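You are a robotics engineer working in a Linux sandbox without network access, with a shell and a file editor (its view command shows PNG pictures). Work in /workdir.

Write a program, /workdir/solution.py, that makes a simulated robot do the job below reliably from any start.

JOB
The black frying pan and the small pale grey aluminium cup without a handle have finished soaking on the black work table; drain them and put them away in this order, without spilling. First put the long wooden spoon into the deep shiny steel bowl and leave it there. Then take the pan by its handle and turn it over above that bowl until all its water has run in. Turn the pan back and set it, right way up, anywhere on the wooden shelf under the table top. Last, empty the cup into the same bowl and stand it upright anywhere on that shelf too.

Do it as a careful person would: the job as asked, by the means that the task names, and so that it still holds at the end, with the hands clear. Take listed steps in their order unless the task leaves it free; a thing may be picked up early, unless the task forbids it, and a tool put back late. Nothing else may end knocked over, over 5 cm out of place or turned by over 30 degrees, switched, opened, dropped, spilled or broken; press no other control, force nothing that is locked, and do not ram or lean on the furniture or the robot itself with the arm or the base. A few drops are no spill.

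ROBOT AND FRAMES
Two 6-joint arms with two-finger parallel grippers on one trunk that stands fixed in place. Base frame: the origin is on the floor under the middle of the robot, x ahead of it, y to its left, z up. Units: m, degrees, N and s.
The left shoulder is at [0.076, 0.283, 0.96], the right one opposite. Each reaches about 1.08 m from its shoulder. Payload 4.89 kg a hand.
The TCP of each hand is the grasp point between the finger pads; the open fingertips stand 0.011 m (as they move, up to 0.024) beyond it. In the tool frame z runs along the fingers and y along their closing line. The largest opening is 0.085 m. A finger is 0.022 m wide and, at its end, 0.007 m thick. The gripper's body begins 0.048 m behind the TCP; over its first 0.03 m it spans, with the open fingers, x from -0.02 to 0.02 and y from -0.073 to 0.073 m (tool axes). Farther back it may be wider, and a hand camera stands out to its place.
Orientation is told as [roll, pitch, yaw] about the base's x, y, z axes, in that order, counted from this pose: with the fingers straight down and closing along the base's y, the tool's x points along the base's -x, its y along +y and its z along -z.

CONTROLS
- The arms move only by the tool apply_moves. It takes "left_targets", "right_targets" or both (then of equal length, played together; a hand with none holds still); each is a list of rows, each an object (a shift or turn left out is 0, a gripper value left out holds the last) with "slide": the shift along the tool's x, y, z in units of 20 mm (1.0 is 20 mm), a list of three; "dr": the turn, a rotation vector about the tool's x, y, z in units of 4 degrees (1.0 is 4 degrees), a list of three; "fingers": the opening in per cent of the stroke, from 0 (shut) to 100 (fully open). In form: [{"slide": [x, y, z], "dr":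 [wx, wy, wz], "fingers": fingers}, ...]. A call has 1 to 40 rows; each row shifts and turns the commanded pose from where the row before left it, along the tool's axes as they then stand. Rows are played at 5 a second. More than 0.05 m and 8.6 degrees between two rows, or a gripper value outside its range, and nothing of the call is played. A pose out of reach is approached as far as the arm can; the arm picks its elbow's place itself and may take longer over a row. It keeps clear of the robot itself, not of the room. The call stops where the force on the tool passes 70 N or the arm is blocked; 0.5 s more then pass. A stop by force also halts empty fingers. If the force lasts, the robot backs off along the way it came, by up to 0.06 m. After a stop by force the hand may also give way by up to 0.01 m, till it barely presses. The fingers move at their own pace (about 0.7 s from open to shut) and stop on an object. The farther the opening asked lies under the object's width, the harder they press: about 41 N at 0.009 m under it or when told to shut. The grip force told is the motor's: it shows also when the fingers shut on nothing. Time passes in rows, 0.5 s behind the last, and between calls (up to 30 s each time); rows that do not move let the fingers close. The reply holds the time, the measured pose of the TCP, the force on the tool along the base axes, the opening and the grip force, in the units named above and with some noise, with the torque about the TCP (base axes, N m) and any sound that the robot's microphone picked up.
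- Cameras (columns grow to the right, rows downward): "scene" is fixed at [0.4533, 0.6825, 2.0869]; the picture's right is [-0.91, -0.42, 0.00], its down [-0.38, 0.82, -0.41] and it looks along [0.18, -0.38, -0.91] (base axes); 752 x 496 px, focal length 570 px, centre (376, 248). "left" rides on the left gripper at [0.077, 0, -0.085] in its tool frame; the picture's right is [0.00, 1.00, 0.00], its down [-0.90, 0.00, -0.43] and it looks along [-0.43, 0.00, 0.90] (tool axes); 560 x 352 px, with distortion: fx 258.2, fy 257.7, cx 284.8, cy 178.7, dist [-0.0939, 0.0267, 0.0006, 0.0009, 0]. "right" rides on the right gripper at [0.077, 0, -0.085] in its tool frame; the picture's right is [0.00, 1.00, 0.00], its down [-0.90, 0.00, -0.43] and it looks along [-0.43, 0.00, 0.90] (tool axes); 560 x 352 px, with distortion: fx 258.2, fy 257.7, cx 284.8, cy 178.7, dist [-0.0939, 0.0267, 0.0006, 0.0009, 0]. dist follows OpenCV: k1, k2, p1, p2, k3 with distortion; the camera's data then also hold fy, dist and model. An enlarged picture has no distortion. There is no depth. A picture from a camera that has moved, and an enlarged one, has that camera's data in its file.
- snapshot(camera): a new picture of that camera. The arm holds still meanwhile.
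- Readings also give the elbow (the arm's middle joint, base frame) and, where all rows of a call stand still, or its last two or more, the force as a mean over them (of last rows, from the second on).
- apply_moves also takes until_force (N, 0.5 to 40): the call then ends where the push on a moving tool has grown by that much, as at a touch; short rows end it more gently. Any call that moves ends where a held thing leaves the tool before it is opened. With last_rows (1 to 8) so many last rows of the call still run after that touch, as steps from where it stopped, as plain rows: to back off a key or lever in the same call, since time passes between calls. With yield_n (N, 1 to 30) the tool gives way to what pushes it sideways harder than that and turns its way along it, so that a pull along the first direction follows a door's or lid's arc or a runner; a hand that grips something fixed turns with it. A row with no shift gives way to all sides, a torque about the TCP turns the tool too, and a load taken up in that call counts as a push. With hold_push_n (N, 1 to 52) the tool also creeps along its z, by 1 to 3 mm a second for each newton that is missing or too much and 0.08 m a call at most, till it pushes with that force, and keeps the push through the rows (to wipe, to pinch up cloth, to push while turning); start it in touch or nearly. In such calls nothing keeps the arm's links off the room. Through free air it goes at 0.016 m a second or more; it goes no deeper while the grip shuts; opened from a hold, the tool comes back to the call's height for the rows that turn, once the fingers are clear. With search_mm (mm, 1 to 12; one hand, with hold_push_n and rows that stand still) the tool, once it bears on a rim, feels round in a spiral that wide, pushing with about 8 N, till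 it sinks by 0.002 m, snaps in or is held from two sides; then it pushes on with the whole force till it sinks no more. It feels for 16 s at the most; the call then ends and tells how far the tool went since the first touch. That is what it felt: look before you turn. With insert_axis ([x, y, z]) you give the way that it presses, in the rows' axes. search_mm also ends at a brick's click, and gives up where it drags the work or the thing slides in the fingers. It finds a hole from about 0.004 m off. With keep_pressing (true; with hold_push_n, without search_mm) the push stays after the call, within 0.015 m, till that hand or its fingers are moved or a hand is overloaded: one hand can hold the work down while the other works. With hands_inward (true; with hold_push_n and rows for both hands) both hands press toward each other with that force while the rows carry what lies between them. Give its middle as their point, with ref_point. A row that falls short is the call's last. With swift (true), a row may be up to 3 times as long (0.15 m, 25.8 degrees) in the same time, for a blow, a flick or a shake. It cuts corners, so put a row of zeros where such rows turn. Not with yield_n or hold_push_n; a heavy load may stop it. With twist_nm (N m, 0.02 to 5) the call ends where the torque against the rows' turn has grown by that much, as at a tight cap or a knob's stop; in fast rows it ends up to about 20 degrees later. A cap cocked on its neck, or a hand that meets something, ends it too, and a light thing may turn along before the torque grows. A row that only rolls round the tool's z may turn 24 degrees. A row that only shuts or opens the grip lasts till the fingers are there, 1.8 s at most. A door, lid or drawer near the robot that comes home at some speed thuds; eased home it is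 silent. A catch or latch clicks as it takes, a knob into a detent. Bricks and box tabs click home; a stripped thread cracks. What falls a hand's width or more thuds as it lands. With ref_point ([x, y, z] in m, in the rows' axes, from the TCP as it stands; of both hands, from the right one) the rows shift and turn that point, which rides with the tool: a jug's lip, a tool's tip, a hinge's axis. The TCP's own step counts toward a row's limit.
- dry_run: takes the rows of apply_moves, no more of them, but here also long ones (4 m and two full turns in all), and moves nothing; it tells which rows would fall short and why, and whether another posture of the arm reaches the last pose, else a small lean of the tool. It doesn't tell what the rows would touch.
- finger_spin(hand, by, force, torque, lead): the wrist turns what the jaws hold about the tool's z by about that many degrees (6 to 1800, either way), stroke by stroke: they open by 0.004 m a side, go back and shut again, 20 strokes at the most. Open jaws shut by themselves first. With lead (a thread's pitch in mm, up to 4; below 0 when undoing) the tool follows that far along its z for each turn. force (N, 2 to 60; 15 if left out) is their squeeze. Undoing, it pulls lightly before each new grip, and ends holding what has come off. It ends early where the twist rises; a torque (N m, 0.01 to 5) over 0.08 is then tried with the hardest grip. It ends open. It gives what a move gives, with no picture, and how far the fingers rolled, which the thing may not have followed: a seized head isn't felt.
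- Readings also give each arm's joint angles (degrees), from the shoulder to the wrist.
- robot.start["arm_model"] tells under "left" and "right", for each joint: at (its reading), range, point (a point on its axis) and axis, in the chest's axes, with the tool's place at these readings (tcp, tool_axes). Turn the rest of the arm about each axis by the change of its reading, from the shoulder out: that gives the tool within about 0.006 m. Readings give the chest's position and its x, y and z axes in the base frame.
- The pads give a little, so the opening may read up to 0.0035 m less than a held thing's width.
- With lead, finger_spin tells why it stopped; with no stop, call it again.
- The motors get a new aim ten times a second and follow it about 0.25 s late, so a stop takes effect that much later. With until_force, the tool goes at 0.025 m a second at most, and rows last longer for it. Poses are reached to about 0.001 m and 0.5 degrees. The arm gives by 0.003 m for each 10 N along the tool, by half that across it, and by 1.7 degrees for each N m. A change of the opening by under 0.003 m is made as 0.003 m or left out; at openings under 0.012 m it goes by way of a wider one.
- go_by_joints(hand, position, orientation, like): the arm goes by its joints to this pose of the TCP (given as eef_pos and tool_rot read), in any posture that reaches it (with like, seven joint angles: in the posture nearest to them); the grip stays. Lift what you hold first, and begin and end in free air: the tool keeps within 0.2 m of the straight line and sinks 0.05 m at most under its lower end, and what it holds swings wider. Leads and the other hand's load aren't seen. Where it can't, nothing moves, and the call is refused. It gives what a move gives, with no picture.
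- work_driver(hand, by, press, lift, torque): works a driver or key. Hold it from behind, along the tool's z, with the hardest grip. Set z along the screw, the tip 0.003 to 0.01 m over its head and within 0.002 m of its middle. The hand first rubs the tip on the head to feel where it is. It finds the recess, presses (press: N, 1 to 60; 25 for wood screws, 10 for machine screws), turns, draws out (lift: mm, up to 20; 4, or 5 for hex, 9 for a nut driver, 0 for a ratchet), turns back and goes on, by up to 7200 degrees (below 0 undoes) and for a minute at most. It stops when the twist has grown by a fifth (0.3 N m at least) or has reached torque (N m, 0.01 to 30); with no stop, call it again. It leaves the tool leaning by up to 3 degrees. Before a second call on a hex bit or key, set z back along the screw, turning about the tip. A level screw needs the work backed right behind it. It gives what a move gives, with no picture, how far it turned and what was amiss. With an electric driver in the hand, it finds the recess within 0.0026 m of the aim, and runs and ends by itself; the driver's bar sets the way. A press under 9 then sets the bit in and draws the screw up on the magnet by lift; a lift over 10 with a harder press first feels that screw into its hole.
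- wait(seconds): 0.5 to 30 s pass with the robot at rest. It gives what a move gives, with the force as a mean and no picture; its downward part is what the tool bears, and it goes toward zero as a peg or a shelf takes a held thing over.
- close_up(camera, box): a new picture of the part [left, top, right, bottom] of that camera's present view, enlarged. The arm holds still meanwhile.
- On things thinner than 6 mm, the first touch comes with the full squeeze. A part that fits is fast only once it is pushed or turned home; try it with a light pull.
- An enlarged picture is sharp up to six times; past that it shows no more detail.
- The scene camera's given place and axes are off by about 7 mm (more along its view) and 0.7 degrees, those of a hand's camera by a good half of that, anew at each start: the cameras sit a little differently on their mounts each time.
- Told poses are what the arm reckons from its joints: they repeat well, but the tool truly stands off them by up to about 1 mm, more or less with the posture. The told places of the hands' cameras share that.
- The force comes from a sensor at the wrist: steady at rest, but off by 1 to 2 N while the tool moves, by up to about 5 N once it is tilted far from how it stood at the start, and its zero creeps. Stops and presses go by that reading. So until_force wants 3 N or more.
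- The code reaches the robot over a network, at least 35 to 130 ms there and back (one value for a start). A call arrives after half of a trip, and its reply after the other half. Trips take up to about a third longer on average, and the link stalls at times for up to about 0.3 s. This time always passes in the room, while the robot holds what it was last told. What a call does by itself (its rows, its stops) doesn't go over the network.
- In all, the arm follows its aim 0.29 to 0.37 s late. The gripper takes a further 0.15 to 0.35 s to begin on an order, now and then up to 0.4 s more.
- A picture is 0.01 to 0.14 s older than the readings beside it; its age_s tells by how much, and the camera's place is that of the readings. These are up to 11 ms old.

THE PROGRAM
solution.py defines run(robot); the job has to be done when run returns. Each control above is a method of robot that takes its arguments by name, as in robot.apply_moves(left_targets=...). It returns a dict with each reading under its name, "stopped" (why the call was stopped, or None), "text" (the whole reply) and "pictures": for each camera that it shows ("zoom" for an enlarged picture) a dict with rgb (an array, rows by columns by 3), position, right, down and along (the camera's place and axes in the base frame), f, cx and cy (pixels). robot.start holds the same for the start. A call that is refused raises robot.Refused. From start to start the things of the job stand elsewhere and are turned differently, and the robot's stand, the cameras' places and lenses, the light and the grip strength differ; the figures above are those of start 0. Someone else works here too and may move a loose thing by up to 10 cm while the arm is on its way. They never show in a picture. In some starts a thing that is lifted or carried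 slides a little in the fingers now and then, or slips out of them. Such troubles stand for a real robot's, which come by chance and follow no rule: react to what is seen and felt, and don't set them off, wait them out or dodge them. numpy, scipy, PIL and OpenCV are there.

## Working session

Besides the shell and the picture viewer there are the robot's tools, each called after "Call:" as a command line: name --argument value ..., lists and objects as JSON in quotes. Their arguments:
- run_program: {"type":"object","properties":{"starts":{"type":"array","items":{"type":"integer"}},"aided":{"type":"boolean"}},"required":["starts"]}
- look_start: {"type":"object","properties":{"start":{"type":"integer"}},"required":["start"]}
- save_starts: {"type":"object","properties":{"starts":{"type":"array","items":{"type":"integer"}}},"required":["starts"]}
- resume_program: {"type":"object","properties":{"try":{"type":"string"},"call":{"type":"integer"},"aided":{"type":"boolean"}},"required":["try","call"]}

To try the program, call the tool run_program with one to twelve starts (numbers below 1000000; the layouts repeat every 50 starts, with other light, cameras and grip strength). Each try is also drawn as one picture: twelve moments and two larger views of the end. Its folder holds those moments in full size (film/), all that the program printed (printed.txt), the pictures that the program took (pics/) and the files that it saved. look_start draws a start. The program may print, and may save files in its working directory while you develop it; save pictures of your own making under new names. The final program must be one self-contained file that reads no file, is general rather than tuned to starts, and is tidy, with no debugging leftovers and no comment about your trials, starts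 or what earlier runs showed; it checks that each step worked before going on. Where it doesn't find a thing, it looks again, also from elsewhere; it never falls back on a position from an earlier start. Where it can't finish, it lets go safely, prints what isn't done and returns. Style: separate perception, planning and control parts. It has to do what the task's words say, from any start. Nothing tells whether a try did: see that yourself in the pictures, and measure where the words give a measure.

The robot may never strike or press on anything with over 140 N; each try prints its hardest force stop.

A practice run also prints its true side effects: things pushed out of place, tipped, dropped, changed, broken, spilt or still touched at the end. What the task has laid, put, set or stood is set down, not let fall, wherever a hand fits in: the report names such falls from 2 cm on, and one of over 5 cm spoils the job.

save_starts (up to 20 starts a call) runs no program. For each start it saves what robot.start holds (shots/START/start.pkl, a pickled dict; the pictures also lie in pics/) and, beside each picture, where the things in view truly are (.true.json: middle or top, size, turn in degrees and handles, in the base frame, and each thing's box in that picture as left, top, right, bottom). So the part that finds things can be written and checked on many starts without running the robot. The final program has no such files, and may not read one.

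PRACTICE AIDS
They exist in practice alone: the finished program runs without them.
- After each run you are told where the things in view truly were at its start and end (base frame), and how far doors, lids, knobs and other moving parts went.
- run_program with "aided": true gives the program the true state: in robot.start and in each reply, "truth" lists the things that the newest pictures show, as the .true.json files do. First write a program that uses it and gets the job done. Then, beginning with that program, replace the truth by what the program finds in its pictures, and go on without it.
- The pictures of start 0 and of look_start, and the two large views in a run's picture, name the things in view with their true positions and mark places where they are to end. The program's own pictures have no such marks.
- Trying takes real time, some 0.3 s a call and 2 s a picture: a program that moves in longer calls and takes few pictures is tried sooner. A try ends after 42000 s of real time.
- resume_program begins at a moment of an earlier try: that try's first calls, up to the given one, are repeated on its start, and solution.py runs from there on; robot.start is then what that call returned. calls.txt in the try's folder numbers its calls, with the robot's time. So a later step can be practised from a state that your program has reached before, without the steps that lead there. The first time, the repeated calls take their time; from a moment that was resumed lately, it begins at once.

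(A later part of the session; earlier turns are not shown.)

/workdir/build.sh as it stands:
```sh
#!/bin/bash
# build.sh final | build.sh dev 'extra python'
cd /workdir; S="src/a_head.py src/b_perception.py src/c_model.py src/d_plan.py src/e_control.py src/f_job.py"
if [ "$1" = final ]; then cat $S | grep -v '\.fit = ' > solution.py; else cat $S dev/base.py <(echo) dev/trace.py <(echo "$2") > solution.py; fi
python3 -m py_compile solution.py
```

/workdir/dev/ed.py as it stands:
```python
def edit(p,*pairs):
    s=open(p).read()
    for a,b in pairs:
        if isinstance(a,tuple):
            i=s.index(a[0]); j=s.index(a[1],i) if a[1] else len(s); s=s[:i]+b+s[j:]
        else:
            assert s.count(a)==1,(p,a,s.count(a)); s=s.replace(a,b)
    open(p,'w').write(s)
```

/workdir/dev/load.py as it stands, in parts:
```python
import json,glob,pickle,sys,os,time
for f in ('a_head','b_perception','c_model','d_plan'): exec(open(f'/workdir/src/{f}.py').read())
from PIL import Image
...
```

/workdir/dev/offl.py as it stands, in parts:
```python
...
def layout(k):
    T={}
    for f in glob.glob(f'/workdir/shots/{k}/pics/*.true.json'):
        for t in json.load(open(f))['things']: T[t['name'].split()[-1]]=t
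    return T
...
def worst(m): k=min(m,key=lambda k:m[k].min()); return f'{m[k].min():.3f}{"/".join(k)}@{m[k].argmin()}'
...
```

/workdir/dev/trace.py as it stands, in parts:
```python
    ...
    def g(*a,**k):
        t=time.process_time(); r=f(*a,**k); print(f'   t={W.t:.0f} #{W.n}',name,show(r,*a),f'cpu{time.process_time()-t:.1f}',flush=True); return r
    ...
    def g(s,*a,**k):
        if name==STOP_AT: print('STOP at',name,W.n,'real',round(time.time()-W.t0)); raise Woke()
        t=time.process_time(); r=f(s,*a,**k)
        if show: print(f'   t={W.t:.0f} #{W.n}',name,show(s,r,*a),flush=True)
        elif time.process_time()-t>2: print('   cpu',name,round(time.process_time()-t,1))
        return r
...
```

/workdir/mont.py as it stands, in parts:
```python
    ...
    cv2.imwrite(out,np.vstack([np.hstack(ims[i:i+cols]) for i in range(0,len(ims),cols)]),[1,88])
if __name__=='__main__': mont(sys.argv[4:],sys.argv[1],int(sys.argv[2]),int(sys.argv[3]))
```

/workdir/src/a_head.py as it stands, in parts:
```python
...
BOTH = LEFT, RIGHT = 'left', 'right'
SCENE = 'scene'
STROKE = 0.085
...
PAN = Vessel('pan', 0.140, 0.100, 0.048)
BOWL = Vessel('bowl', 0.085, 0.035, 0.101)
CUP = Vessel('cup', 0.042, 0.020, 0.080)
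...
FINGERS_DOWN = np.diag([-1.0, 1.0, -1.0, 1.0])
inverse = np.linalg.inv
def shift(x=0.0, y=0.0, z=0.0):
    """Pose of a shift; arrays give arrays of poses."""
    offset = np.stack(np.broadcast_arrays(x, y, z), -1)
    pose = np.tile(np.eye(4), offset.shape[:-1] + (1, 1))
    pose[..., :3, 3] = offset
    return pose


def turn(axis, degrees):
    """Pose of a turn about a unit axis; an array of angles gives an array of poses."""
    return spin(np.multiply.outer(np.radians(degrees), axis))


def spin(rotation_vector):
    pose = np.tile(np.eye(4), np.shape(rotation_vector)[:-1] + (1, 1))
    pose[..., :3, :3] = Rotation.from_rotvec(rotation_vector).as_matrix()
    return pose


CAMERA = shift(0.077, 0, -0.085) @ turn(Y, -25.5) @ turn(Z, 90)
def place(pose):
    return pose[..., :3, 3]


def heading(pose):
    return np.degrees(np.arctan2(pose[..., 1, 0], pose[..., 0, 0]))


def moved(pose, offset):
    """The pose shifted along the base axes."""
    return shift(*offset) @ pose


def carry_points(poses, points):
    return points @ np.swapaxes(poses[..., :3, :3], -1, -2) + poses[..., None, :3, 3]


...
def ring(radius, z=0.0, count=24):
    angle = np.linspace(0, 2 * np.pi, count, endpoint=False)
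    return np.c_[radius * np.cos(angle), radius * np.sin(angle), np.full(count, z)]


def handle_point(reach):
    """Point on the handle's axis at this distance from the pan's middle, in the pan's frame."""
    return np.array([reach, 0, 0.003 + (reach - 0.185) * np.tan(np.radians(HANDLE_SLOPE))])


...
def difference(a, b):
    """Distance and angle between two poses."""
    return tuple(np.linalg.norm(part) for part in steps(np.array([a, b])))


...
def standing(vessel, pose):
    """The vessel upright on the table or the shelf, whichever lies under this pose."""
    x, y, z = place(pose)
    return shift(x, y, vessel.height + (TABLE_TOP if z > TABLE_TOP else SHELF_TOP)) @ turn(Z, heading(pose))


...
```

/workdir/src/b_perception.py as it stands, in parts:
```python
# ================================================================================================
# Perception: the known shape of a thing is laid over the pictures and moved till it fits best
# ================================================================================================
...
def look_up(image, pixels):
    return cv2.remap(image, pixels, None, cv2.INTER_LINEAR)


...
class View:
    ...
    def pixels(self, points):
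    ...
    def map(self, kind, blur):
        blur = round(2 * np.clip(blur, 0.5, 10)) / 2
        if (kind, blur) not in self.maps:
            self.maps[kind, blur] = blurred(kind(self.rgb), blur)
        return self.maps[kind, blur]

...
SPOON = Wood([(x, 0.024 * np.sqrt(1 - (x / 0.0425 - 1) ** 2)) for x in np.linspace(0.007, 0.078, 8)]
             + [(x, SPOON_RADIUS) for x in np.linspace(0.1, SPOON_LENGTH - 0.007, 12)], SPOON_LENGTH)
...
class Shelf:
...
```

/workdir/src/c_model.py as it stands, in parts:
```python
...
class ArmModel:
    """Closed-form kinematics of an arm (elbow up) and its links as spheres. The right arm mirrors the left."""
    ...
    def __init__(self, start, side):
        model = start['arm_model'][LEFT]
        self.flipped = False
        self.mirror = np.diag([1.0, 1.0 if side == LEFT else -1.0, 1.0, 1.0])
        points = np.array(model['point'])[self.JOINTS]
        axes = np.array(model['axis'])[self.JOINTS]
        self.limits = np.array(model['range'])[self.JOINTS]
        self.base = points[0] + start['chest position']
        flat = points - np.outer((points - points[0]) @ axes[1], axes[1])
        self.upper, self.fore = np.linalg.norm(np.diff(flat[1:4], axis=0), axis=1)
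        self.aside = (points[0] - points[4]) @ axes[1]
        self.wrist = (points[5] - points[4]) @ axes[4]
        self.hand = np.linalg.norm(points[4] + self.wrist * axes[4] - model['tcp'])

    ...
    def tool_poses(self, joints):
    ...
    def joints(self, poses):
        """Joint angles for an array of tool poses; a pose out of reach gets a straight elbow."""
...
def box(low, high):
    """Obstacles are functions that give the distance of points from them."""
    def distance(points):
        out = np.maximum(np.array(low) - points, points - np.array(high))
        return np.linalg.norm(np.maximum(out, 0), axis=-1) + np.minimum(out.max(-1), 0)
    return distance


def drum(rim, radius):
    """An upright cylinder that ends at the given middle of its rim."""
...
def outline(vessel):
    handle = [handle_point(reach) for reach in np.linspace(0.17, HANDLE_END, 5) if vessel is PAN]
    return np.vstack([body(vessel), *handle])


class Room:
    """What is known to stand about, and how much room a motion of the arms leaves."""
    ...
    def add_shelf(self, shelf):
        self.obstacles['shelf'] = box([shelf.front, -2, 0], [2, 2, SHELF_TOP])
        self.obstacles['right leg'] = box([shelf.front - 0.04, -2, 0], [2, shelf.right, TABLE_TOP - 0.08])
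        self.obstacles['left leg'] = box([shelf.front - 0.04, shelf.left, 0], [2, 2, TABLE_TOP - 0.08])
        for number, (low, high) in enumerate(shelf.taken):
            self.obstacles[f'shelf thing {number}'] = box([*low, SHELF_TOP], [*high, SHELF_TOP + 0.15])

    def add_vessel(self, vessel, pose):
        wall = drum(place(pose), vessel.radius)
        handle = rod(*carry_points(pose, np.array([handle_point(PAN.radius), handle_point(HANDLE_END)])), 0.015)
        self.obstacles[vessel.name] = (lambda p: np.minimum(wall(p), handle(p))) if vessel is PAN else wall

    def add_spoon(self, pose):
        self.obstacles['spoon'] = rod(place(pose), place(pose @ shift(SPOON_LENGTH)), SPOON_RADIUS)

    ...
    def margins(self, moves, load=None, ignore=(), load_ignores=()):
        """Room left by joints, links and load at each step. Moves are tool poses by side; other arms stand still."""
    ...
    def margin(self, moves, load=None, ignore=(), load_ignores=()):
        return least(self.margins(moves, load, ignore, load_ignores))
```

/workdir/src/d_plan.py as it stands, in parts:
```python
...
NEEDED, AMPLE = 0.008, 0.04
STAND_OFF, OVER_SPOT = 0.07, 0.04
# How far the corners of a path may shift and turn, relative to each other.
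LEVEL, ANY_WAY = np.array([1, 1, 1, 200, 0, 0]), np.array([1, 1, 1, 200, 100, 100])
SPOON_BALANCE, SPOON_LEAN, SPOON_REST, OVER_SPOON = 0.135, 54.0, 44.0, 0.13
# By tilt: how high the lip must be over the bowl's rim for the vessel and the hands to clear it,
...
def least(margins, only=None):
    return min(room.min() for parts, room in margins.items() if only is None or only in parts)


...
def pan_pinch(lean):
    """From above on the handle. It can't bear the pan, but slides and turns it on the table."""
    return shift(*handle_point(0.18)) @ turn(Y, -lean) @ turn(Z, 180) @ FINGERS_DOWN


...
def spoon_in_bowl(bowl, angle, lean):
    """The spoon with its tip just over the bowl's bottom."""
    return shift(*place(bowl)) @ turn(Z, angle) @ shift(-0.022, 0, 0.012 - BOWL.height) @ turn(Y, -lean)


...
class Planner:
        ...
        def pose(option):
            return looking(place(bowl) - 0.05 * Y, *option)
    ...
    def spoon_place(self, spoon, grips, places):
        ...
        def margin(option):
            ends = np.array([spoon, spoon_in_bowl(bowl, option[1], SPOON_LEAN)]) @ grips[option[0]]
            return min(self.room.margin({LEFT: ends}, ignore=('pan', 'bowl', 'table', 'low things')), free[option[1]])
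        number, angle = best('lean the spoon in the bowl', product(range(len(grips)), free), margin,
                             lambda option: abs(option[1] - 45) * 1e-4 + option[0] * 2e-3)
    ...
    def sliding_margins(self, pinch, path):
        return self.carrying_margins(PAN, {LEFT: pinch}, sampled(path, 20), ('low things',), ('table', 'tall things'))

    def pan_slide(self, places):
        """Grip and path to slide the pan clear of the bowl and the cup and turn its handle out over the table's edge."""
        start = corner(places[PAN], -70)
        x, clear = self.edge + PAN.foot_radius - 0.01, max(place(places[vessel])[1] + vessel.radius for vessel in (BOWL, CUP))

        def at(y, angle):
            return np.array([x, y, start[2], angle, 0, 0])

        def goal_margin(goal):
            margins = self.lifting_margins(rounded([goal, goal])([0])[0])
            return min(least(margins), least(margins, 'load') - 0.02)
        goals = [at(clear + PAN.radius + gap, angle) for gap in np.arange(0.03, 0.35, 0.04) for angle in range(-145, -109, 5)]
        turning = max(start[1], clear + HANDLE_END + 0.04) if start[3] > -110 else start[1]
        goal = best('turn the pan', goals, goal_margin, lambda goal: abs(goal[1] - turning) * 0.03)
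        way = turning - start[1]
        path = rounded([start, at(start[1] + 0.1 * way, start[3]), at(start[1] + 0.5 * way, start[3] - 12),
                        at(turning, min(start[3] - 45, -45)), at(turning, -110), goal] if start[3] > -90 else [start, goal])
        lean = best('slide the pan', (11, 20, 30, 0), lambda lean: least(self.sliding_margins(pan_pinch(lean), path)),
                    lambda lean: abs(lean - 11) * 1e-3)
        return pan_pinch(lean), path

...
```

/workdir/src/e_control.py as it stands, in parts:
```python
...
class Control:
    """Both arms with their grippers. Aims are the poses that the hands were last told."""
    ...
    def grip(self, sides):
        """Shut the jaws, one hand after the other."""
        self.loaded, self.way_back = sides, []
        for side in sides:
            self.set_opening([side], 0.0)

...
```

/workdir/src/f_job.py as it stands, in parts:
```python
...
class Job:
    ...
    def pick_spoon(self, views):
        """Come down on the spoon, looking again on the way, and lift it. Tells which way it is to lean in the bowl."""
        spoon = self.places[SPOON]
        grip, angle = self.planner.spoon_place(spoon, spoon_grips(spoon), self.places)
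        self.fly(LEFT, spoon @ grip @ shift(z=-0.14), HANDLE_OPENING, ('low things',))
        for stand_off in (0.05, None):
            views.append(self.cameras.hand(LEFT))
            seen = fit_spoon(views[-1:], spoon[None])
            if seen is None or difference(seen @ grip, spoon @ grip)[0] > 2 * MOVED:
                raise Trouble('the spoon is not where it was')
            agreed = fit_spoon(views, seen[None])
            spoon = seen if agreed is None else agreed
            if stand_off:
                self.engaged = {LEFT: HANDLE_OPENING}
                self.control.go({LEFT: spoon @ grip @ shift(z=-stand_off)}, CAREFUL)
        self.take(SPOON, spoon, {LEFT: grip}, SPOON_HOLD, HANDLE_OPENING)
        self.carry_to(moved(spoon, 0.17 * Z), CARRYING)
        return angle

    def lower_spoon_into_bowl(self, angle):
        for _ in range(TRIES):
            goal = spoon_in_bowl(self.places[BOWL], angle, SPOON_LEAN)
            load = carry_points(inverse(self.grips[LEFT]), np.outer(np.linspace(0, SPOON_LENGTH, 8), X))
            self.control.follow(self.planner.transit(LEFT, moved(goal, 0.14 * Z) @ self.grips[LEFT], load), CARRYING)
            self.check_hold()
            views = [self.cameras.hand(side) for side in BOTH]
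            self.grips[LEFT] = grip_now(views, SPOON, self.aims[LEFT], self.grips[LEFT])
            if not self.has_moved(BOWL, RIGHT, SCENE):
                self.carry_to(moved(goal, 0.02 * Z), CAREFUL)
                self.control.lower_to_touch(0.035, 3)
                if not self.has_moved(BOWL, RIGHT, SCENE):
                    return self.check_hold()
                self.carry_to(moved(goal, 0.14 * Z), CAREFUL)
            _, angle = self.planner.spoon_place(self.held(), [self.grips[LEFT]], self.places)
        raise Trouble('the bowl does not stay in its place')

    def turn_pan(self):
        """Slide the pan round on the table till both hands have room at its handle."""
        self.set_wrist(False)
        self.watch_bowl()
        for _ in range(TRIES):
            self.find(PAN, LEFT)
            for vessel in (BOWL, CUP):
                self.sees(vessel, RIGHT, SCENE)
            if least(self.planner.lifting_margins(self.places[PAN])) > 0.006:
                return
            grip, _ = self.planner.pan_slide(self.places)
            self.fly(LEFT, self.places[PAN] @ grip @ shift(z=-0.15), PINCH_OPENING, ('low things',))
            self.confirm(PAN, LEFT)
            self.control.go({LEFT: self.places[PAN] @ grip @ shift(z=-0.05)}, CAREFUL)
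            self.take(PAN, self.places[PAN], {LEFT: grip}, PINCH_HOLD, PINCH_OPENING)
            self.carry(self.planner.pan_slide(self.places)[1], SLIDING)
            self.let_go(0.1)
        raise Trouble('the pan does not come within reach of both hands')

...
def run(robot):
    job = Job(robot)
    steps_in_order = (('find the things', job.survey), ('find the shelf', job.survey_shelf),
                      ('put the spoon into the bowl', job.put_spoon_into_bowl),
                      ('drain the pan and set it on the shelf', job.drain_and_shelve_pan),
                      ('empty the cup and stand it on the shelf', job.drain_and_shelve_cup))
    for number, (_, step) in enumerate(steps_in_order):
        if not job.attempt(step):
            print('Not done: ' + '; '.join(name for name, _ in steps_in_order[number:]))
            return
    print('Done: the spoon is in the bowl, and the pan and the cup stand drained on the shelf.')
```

```bash
cd /workdir; cat > dev/mock.py <<'E'
"""Kinematic stand-in for the robot: tests planning and recovery logic offline. usage: mock.py mode k..."""
import pickle,time,json,glob,sys,io,contextlib,traceback
for f in ('a_head','b_perception','c_model','d_plan','e_control','f_job'): exec(compile(open(f'/workdir/src/{f}.py').read(),f,'exec'))
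np.set_printoptions(suppress=True,precision=3,linewidth=220)
def layout(k):
    T={}
    for f in glob.glob(f'/workdir/shots/{k}/pics/*.true.json'):
        for t in json.load(open(f))['things']: T[t['name'].split()[-1]]=t
    return T
class Refused(Exception): pass
class Mock:
    Refused=Refused
    def __init__(s,seed,mode):
        s.rng=rng=np.random.default_rng(seed); k=seed%40; s.mode=mode
        s.start=pickle.load(open(f'/workdir/shots/{k}/start.pkl','rb')); T=layout(k)
        s.off=off=round((T.get('pan') or T['spoon'])['centre'][1]-0.5,1)
        b,c=np.array(T['bowl']['centre'][:2]),np.array(T['cup']['centre'][:2])
        if 'r' in mode:
            while 1:
                b=np.array([rng.uniform(0.64,0.82),off+rng.uniform(0.11,0.25)]); c=np.array([rng.uniform(0.61,0.81),off+rng.uniform(-0.19,0.24)])
                if np.linalg.norm(b-c)>0.145 and np.linalg.norm(b-(0.73,0.5+off))>0.25: break
        s.P={PAN:shift(0.73,0.5+off,0.976),BOWL:shift(*b,1.029),CUP:shift(*c,1.008),SPOON:shift(0.731,0.35+off,0.985)@turn(Z,90)}
        s.desc=f'off{off} b{b-(0,off)} c{c-(0,off)}'
        s.reading=s.start; s.H={d:Control.pose(s,d) for d in BOTH}; s.arms={d:ArmModel(s.start,d) for d in BOTH}
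        s.o={d:STROKE for d in BOTH}; s.grip={}; s.t=0; s.n=0; s.log=[]; s.worst={}; s.poured=[]; s.inbowl=False; s.cpu=time.process_time()
        s.move=s.slip=None
        if 'm' in mode: s.move=[[BOWL,BOWL,CUP,PAN,SPOON][rng.integers(5)],rng.uniform(0.15,0.35),rng.integers(3),False]
        if 's' in mode: s.slip=([SPOON,CUP,PAN][rng.integers(3)],rng.uniform(0.01,0.05))
        if s.slip and s.slip[0] is SPOON: s.slip=(SPOON,rng.uniform(0.01,0.25))
    def read(s,d,name): return np.array(s.reading[f'{d}_{name}'])
    def say(s,*a): s.log.append(f'#{s.n} '+' '.join(map(str,a)))
    def reply(s,stopped=None):
        s.n+=1; r={'stopped':stopped,'t':s.t}; th=s.thing()
        for d in BOTH:
            up=th is PAN and place(s.P[PAN])[2]>0.98
            r.update({f'{d}_eef_pos':place(s.H[d]).copy(),f'{d}_tool_rot':Rotation.from_matrix((s.H[d]@FINGERS_DOWN)[:3,:3]).as_euler('xyz',degrees=True),
              f'{d}_opening':s.o[d],f'{d}_grasp_force':40 if d in s.grip or s.o[d]==0 else 0,f'{d}_wrist_force':[0,0,-5*up],f'{d}_joint angles':np.insert(s.arms[d].joints(s.H[d][None])[0],2,0)})
        return r
    def thing(s): return next((g[0] for g in s.grip.values()),None)
    def room(s):
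        R=Room(s.arms,s.H); R.obstacles['table']=box([0.57,-2,0.888],[2,2,0.928]); R.add_shelf(s.shelf())
        R.obstacles['glass']=drum(np.array([0.88,0.06+s.off,1.01]),0.03)
        for v in (PAN,BOWL,CUP): R.add_vessel(v,s.P[v])
        R.add_spoon(s.P[SPOON]); return R
    def shelf(s): return Shelf(0.72,0.11+s.off,1.08+s.off,[((0.84,0.65+s.off),(2,1.06+s.off))])
    def centre(s,th): return place(s.P[th]@shift(0.15 if th is SPOON else 0))
    def disturb(s):
        if not s.move: return
        th,dist,count,near=s.move
        pts=[place(h) for h in s.H.values()]+([s.centre(s.thing())] if s.thing() not in(None,th) else [])
        now=min(np.linalg.norm(p-s.centre(th)) for p in pts)<dist+(0.1 if th is PAN else 0)
        s.move[3]=now
        if not now or near or s.thing() is th or s.centre(th)[2]<0.9 or (th is SPOON and s.inbowl): return
        s.move[2]-=1
        if count>(2 if th is BOWL else 1 if th is PAN else 0)*0 and th in(BOWL,PAN): return
        for _ in range(200):
            a=s.rng.uniform(0,6.28); d=s.rng.uniform(0.04,0.1)*np.array([np.cos(a),np.sin(a),0]); c=s.centre(th)+d
            if th is SPOON:
                if np.linalg.norm(d)>0.06: continue
            elif not(0.57+th.foot_radius+0.01<c[0]<0.89-th.radius*0.8) or any(np.linalg.norm((c-s.centre(v))[:2])<v.radius+th.radius+0.01 for v in(PAN,BOWL,CUP) if v is not th and s.centre(v)[2]>0.9): continue
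            s.P[th]=moved(s.P[th],d)
            if (th is BOWL and s.inbowl) or (th is PAN and not s.inbowl and s.thing() is None): s.P[SPOON]=moved(s.P[SPOON],d)
            s.say('MOVED',getattr(th,'name','spoon'),d,'dist',round(dist,2)); break
        s.move=None
    def drop(s,th):
        p=s.P[th]
        if th is SPOON:
            tip=place(p)-place(s.P[BOWL]); s.inbowl=np.hypot(*tip[:2])<0.06 and tip[2]<-0.05
            if s.inbowl: s.P[th]=spoon_in_bowl(s.P[BOWL],heading(p),44)
            else:
                c=s.centre(th); s.P[th]=shift(*c[:2],0.985 if np.linalg.norm((c-s.centre(PAN))[:2])<0.1 else 0.936)@turn(Z,heading(p))@shift(-0.15)
        else:
            q=standing(th,p); s.P[th]=q
            if abs(place(p)[2]-place(q)[2])>0.01: s.say('fell',th.name,round(place(p)[2]-place(q)[2],3))
    def fingers(s,d,o):
        if o>0:
            th=s.grip.pop(d,(None,))[0]; s.o[d]=o
            if th is not None and not s.grip: s.drop(th)
            return
        s.o[d]=0.0
        for th in (SPOON,PAN,CUP):
            q=inverse(s.P[th])@s.H[d]; x,y,z=place(q); w=None
            if th is SPOON and 0.09<x<0.29 and np.hypot(y,z)<0.016: w=0.011
            if th is PAN and 0.16<x<0.32 and np.linalg.norm(place(q)-handle_point(x))<0.016: w=0.03 if x>0.25 else 0.024 if q[2,2]<-0.7 else 0.0195
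            if th is CUP and -0.06<z<0: w=0.076 if np.hypot(x,y)<0.015 else 0.002 if abs(np.hypot(x,y)-0.04)<0.012 else None
            if w: s.o[d]=w; s.grip[d]=(th,q)
    def apply_moves(s,until_force=None,**kw):
        rows={k.split('_')[0]:v for k,v in kw.items()}; n=len(next(iter(rows.values()))); assert 0<n<=40 and all(len(r)==n for r in rows.values())
        s.t+=0.5
        for r in sum(rows.values(),[]):
            if np.linalg.norm(r.get('slide',0))*0.02>0.05 or np.linalg.norm(r.get('dr',0))*4>8.6: s.say('REFUSED'); raise Refused('row too long')
        for i in range(n):
            s.t+=0.2
            for d in rows:
                r=rows[d][i]
                if 'fingers' in r: s.fingers(d,r['fingers']/100*STROKE)
                new=s.H[d]@shift(*np.array(r.get('slide',[0,0,0]))*0.02)@spin(np.radians(np.array(r.get('dr',[0,0,0]))*4))
                J=s.arms[d].joints(np.array([s.H[d],new])); L=s.arms[d].limits
                if difference(s.arms[d].tool_poses(J)[1],new)[0]>0.003 or np.any(J[1]<L[:,0]) or np.any(J[1]>L[:,1]) or np.abs(J[1]-J[0]).max()>35:
                    s.say('UNREACHABLE',d,place(new),J.round(0).tolist()); return s.reply()
                s.H[d]=new
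            th=s.thing(); load=None; name=getattr(th,'name','spoon')
            if th is not None:
                d=next(iter(s.grip)); s.P[th]=s.H[d]@inverse(s.grip[d][1]); p=s.P[th]
                load=carry_points(p[None],np.outer(np.linspace(0,0.3,8),X) if th is SPOON else outline(th))
                if th is not SPOON and p[2,2]<np.cos(np.radians(25)) and th not in s.poured:
                    rim=carry_points(p,ring(th.radius,0,180)); miss=np.linalg.norm((rim[rim[:,2].argmin()]-place(s.P[BOWL]))[:2]); s.poured.append(th)
                    if miss>0.035: s.say('SPILT',name,round(miss,3))
                if s.slip and th is s.slip[0] and s.centre(th)[2]-(0.985 if th is SPOON else 0.928+th.height)>s.slip[1]:
                    s.say('SLIP',name); s.slip=None
                    for d in s.grip: s.o[d]=0.0
                    s.grip={}; s.drop(th); return s.reply('the held thing left the tool')
                floor=0.936 if th is SPOON else 0.928 if place(p)[2]>0.9 else 0.425
                if th is SPOON and not np.linalg.norm((place(p)-place(s.P[BOWL]))[:2])<0.07 and abs(p[2,0])<0.2: floor=0.985
                if until_force and load[0,:,2].min()<floor+0.001: return s.reply('force')
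            if 'slide' in next(iter(rows.values()))[i]:
                M=s.room().margins({d:s.H[d][None] for d in rows},load,(name,) if th else (),('table','shelf')+(('bowl',) if th is not PAN or s.P[PAN][2,2]<0.99 else ())+(('pan',) if th is SPOON else ()))
                for key,v in M.items():
                    if key[1] in('joints',): continue
                    near={'pan':PAN,'cup':CUP,'spoon':SPOON}.get(key[1])
                    if key[0]!='load' and near and abs(s.o[key[0]])>0.02 and min(np.linalg.norm(place(s.H[key[0]])-q) for q in carry_points(s.P[near],np.array([[0.18,0,0],[0.3,0,0.03]] if near is PAN else [[0.135,0,0]] if near is SPOON else [[0,0,-0.02]])))<(0.085 if near is CUP else 0.05): continue
                    if key==(LEFT,'pan') and (th is SPOON or not s.inbowl) or key==(LEFT,'bowl') and (th is SPOON or s.inbowl and np.linalg.norm(place(s.H[LEFT])-s.centre(SPOON))<0.08): continue
                    if v[0]<s.worst.get(key,(0.004,))[0]: s.worst[key]=(round(float(v[0]),3),s.n)
            s.disturb()
        return s.reply()
    def go_by_joints(s,hand,position,orientation,like):
        p=shift(*position); p[:3,:3]=Rotation.from_euler('xyz',orientation,degrees=True).as_matrix(); s.H[hand]=p@FINGERS_DOWN; s.arms[hand].flipped=like[5]<0; s.t+=12; return s.reply()
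    def wait(s,seconds): s.t+=seconds; return s.reply()
    def snapshot(s,camera):
        c=s.H[camera]@CAMERA; s.n+=1; return {'pictures':{camera:{**s.start['pictures'][camera],'position':place(c),'right':c[:3,0],'down':c[:3,1],'along':c[:3,2]}}}
    def close_up(s,camera,box): s.n+=1; return {'pictures':{'zoom':s.start['pictures'][SCENE]}}
def visible(views,pts,need=0.4): return max(look_up(v.free,v.pixels(pts[None])).mean() for v in views)>need
def noise(k): return shift(*M.rng.normal(0,k,2),0)
def find_vessel(views,v,guess,reach=0.13):
    p=M.P[v]
    if np.all(np.abs(place(p)-place(guess))<np.r_[np.ones(2)*reach+0.01,0.012]) and visible(views,carry_points(p,ring(v.radius))): return noise(0.001)@(p if v is PAN else shift(*place(p)))
def spoon_seen(views): return visible(views,carry_points(M.P[SPOON],np.outer(np.linspace(0,0.3,20),X)))
def find_lying_spoon(views,middle,reach): return M.P[SPOON] if not M.inbowl and spoon_seen(views) and np.all(np.abs(M.centre(SPOON)[:2]-middle[:2])<reach) else None
def fit_spoon(views,g): return M.P[SPOON] if spoon_seen(views) and difference(g[0],M.P[SPOON])[0]<0.025 else None
def find_spoon_in_bowl(views,bowl): return M.P[SPOON] if M.inbowl and spoon_seen(views) and difference(bowl,M.P[BOWL])[0]<0.02 else None
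def grip_now(views,shape,tool,grip): return M.grip[LEFT][1]@shift() if shape is SPOON and LEFT in M.grip else grip
mount_error=lambda v:np.full(3,1e-6); find_table_edge=lambda v:0.57+M.rng.uniform(-0.002,0.008); find_shelf=lambda v:M.shelf()
_best=best
def best(what,options,margin,*a,**k):
    options=list(options)
    try: return _best(what,options,margin,*a,**k)
    except Trouble:
        o=max(options,key=margin); seen=[]; orig=Room.margins
        def m(s,*a,**k): r=orig(s,*a,**k); seen.append(r); return r
        Room.margins=m; v=margin(o); Room.margins=orig
        w=min(seen,key=least); key=min(w,key=lambda q:w[q].min()); M.say(f'noroom {what} {v:.3f}','/'.join(key),f'{w[key].min():.3f}@{w[key].argmin()}/{len(w[key])}'); raise
def go(arg):
    global M
    M=Mock(*arg); out=io.StringIO(); t=time.process_time()
    class O:
        def write(s,x):
            if x.strip() and not x.startswith('Done'): M.say(x.strip()[:70])
    try:
        with contextlib.redirect_stdout(O()): run(M)
    except Exception: M.say(traceback.format_exc()[-900:])
    ok=M.inbowl and M.poured==[PAN,CUP] and all(place(M.P[v])[2]<0.6 for v in(PAN,CUP)) and not any('SPILT' in l or 'Not done' in l for l in M.log)
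    log=[l for i,l in enumerate(M.log) if l.split(' ',1)[1] not in [x.split(' ',1)[1] for x in M.log[:i]]]
    return ok,bool(log or M.worst),f"{arg[0]} {'ok' if ok else 'FAIL'} {M.desc} t{M.t:.0f} cpu{time.process_time()-t:.0f} {' '.join('/'.join(k)+str(v) for k,v in M.worst.items())} "+' | '.join(log[:9])
if __name__=='__main__':
    from multiprocessing import Pool
    mode=sys.argv[1]; ks=sum([list(range(*map(int,a.split('-')))) if '-' in a else [int(a)] for a in sys.argv[2:]],[]); good=0
    with Pool(2) as p:
        for ok,note,text in p.imap(go,[(k,mode) for k in ks]):
            good+=ok
            if not ok or 'v' in mode or (note and 'q' not in mode): print(text,flush=True)
    print(good,'of',len(ks))
E
export OMP_NUM_THREADS=1; time python3 dev/mock.py v 0 32 36 33 2>&1 | cut -c1-900
```

```text
0 FAIL off0.0 b[0.679 0.142] c[ 0.671 -0.114] t63 cpu4  #39 Trouble: the pan is not where it was | #60 Not done: drain the pan and set it on the shelf; empty the cup and sta
32 FAIL off0.2 b[0.79  0.226] c[ 0.666 -0.018] t40 cpu8  #36 noroom move the left arm 0.004 left/joints 0.004@29/30 | #36 Trouble: there is no room to move the left arm | #40 noroom move the left arm 0.003 left/joints 0.003@29/30 | #45 noroom move the left arm 0.005 left/joints 0.005@29/30 | #50 Not done: drain the pan and set it on the shelf; empty the cup and sta
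36 FAIL off0.0 b[0.643 0.215] c[0.809 0.157] t63 cpu4  #39 Trouble: the pan is not where it was | #60 Not done: drain the pan and set it on the shelf; empty the cup and sta
33 FAIL off0.1 b[0.77 0.2 ] c[0.624 0.227] t59 cpu3  #38 Trouble: the pan is not where it was | #59 Not done: drain the pan and set it on the shelf; empty the cup and sta
0 of 4
real	0m11.862s
user	0m20.082s
sys	0m0.150s
```

```bash
cd /workdir; python3 - <<'E'
exec(open('dev/ed.py').read())
edit('dev/mock.py',("need=0.4","need=0.25"))
edit('src/d_plan.py',
(("        lean = best('slide the pan'","        return pan_pinch(lean), path"),'''
        def lean_margin(lean):
            above = places[PAN] @ pan_pinch(lean) @ shift(z=-OVER_HANDLE)
            return min(least(self.sliding_margins(pan_pinch(lean), path)), least(self.room.margins({LEFT: above[None]}), 'joints'))
        lean = best('slide the pan', (11, 20, 30, 40), lean_margin, lambda lean: lean * 1e-3, ample=0.025)
'''),
("STAND_OFF, OVER_SPOT = 0.07, 0.04","STAND_OFF, OVER_HANDLE, OVER_SPOT = 0.07, 0.15, 0.04"))
edit('src/f_job.py',("@ grip @ shift(z=-0.15)","@ grip @ shift(z=-OVER_HANDLE)"))
E
export OMP_NUM_THREADS=1; time python3 dev/mock.py v 0 32 36 33 2>&1 | cut -c1-900
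```

```text
0 ok off0.0 b[0.679 0.142] c[ 0.671 -0.114] t243 cpu10  
32 FAIL off0.2 b[0.79  0.226] c[ 0.666 -0.018] t89 cpu10  #21 noroom move the left arm -0.020 left/joints -0.020@29/30 | #21 Trouble: there is no room to move the left arm | #67 Not done: put the spoon into the bowl; drain the pan and set it on the
36 ok off0.0 b[0.643 0.215] c[0.809 0.157] t305 cpu10  
33 ok off0.1 b[0.77 0.2 ] c[0.624 0.227] t240 cpu10  
3 of 4
real	0m20.355s
user	0m39.672s
sys	0m0.095s
```

```bash
cd /workdir; python3 - <<'E'
exec(open('dev/ed.py').read())
edit('src/d_plan.py',
('''            ends = np.array([spoon, spoon_in_bowl(bowl, option[1], SPOON_LEAN)]) @ grips[option[0]]
            return min(self.room.margin({LEFT: ends}, ignore=('pan', 'bowl', 'table', 'low things')), free[option[1]])
''','''            ends = spoon, spoon_in_bowl(bowl, option[1], SPOON_LEAN)
            poses = np.array([moved(end, rise * Z) for end in ends for rise in (0, SPOON_RISE)]) @ grips[option[0]]
            return min(self.room.margin({LEFT: poses}, ignore=('pan', 'bowl', 'table', 'low things')), free[option[1]])
'''),
("SPOON_BALANCE, SPOON_LEAN, SPOON_REST, OVER_SPOON = 0.135, 54.0, 44.0, 0.13","SPOON_BALANCE, SPOON_RISE, OVER_SPOON = 0.135, 0.14, 0.13\nSPOON_LEAN, SPOON_REST = 54.0, 44.0"))
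s=open('src/f_job.py').read().replace("moved(goal, 0.14 * Z)","moved(goal, SPOON_RISE * Z)").replace("moved(spoon, 0.17 * Z)","moved(spoon, SPOON_RISE * Z)").replace("spoon @ grip @ shift(z=-0.14)","spoon @ grip @ shift(z=-SPOON_RISE)"); open('src/f_job.py','w').write(s)
E
export OMP_NUM_THREADS=1; time python3 dev/mock.py n 0-40 2>&1 | cut -c1-600
```

```text
40 of 40
real	3m9.461s
user	6m15.174s
sys	0m0.450s
```

```bash
cd /workdir; export OMP_NUM_THREADS=1; time python3 dev/mock.py r 100-200 2>&1 | cut -c1-420
```

```text
100 of 100
real	7m43.440s
user	15m14.417s
sys	0m0.939s
```

```bash
cd /workdir; export OMP_NUM_THREADS=1; ./build.sh dev ""; (python3 dev/mock.py m 200-400 > /tmp/m1.txt 2>&1; python3 dev/mock.py s 400-480 > /tmp/s1.txt 2>&1) > /dev/null 2>&1 &
```

```text
(no output)
```

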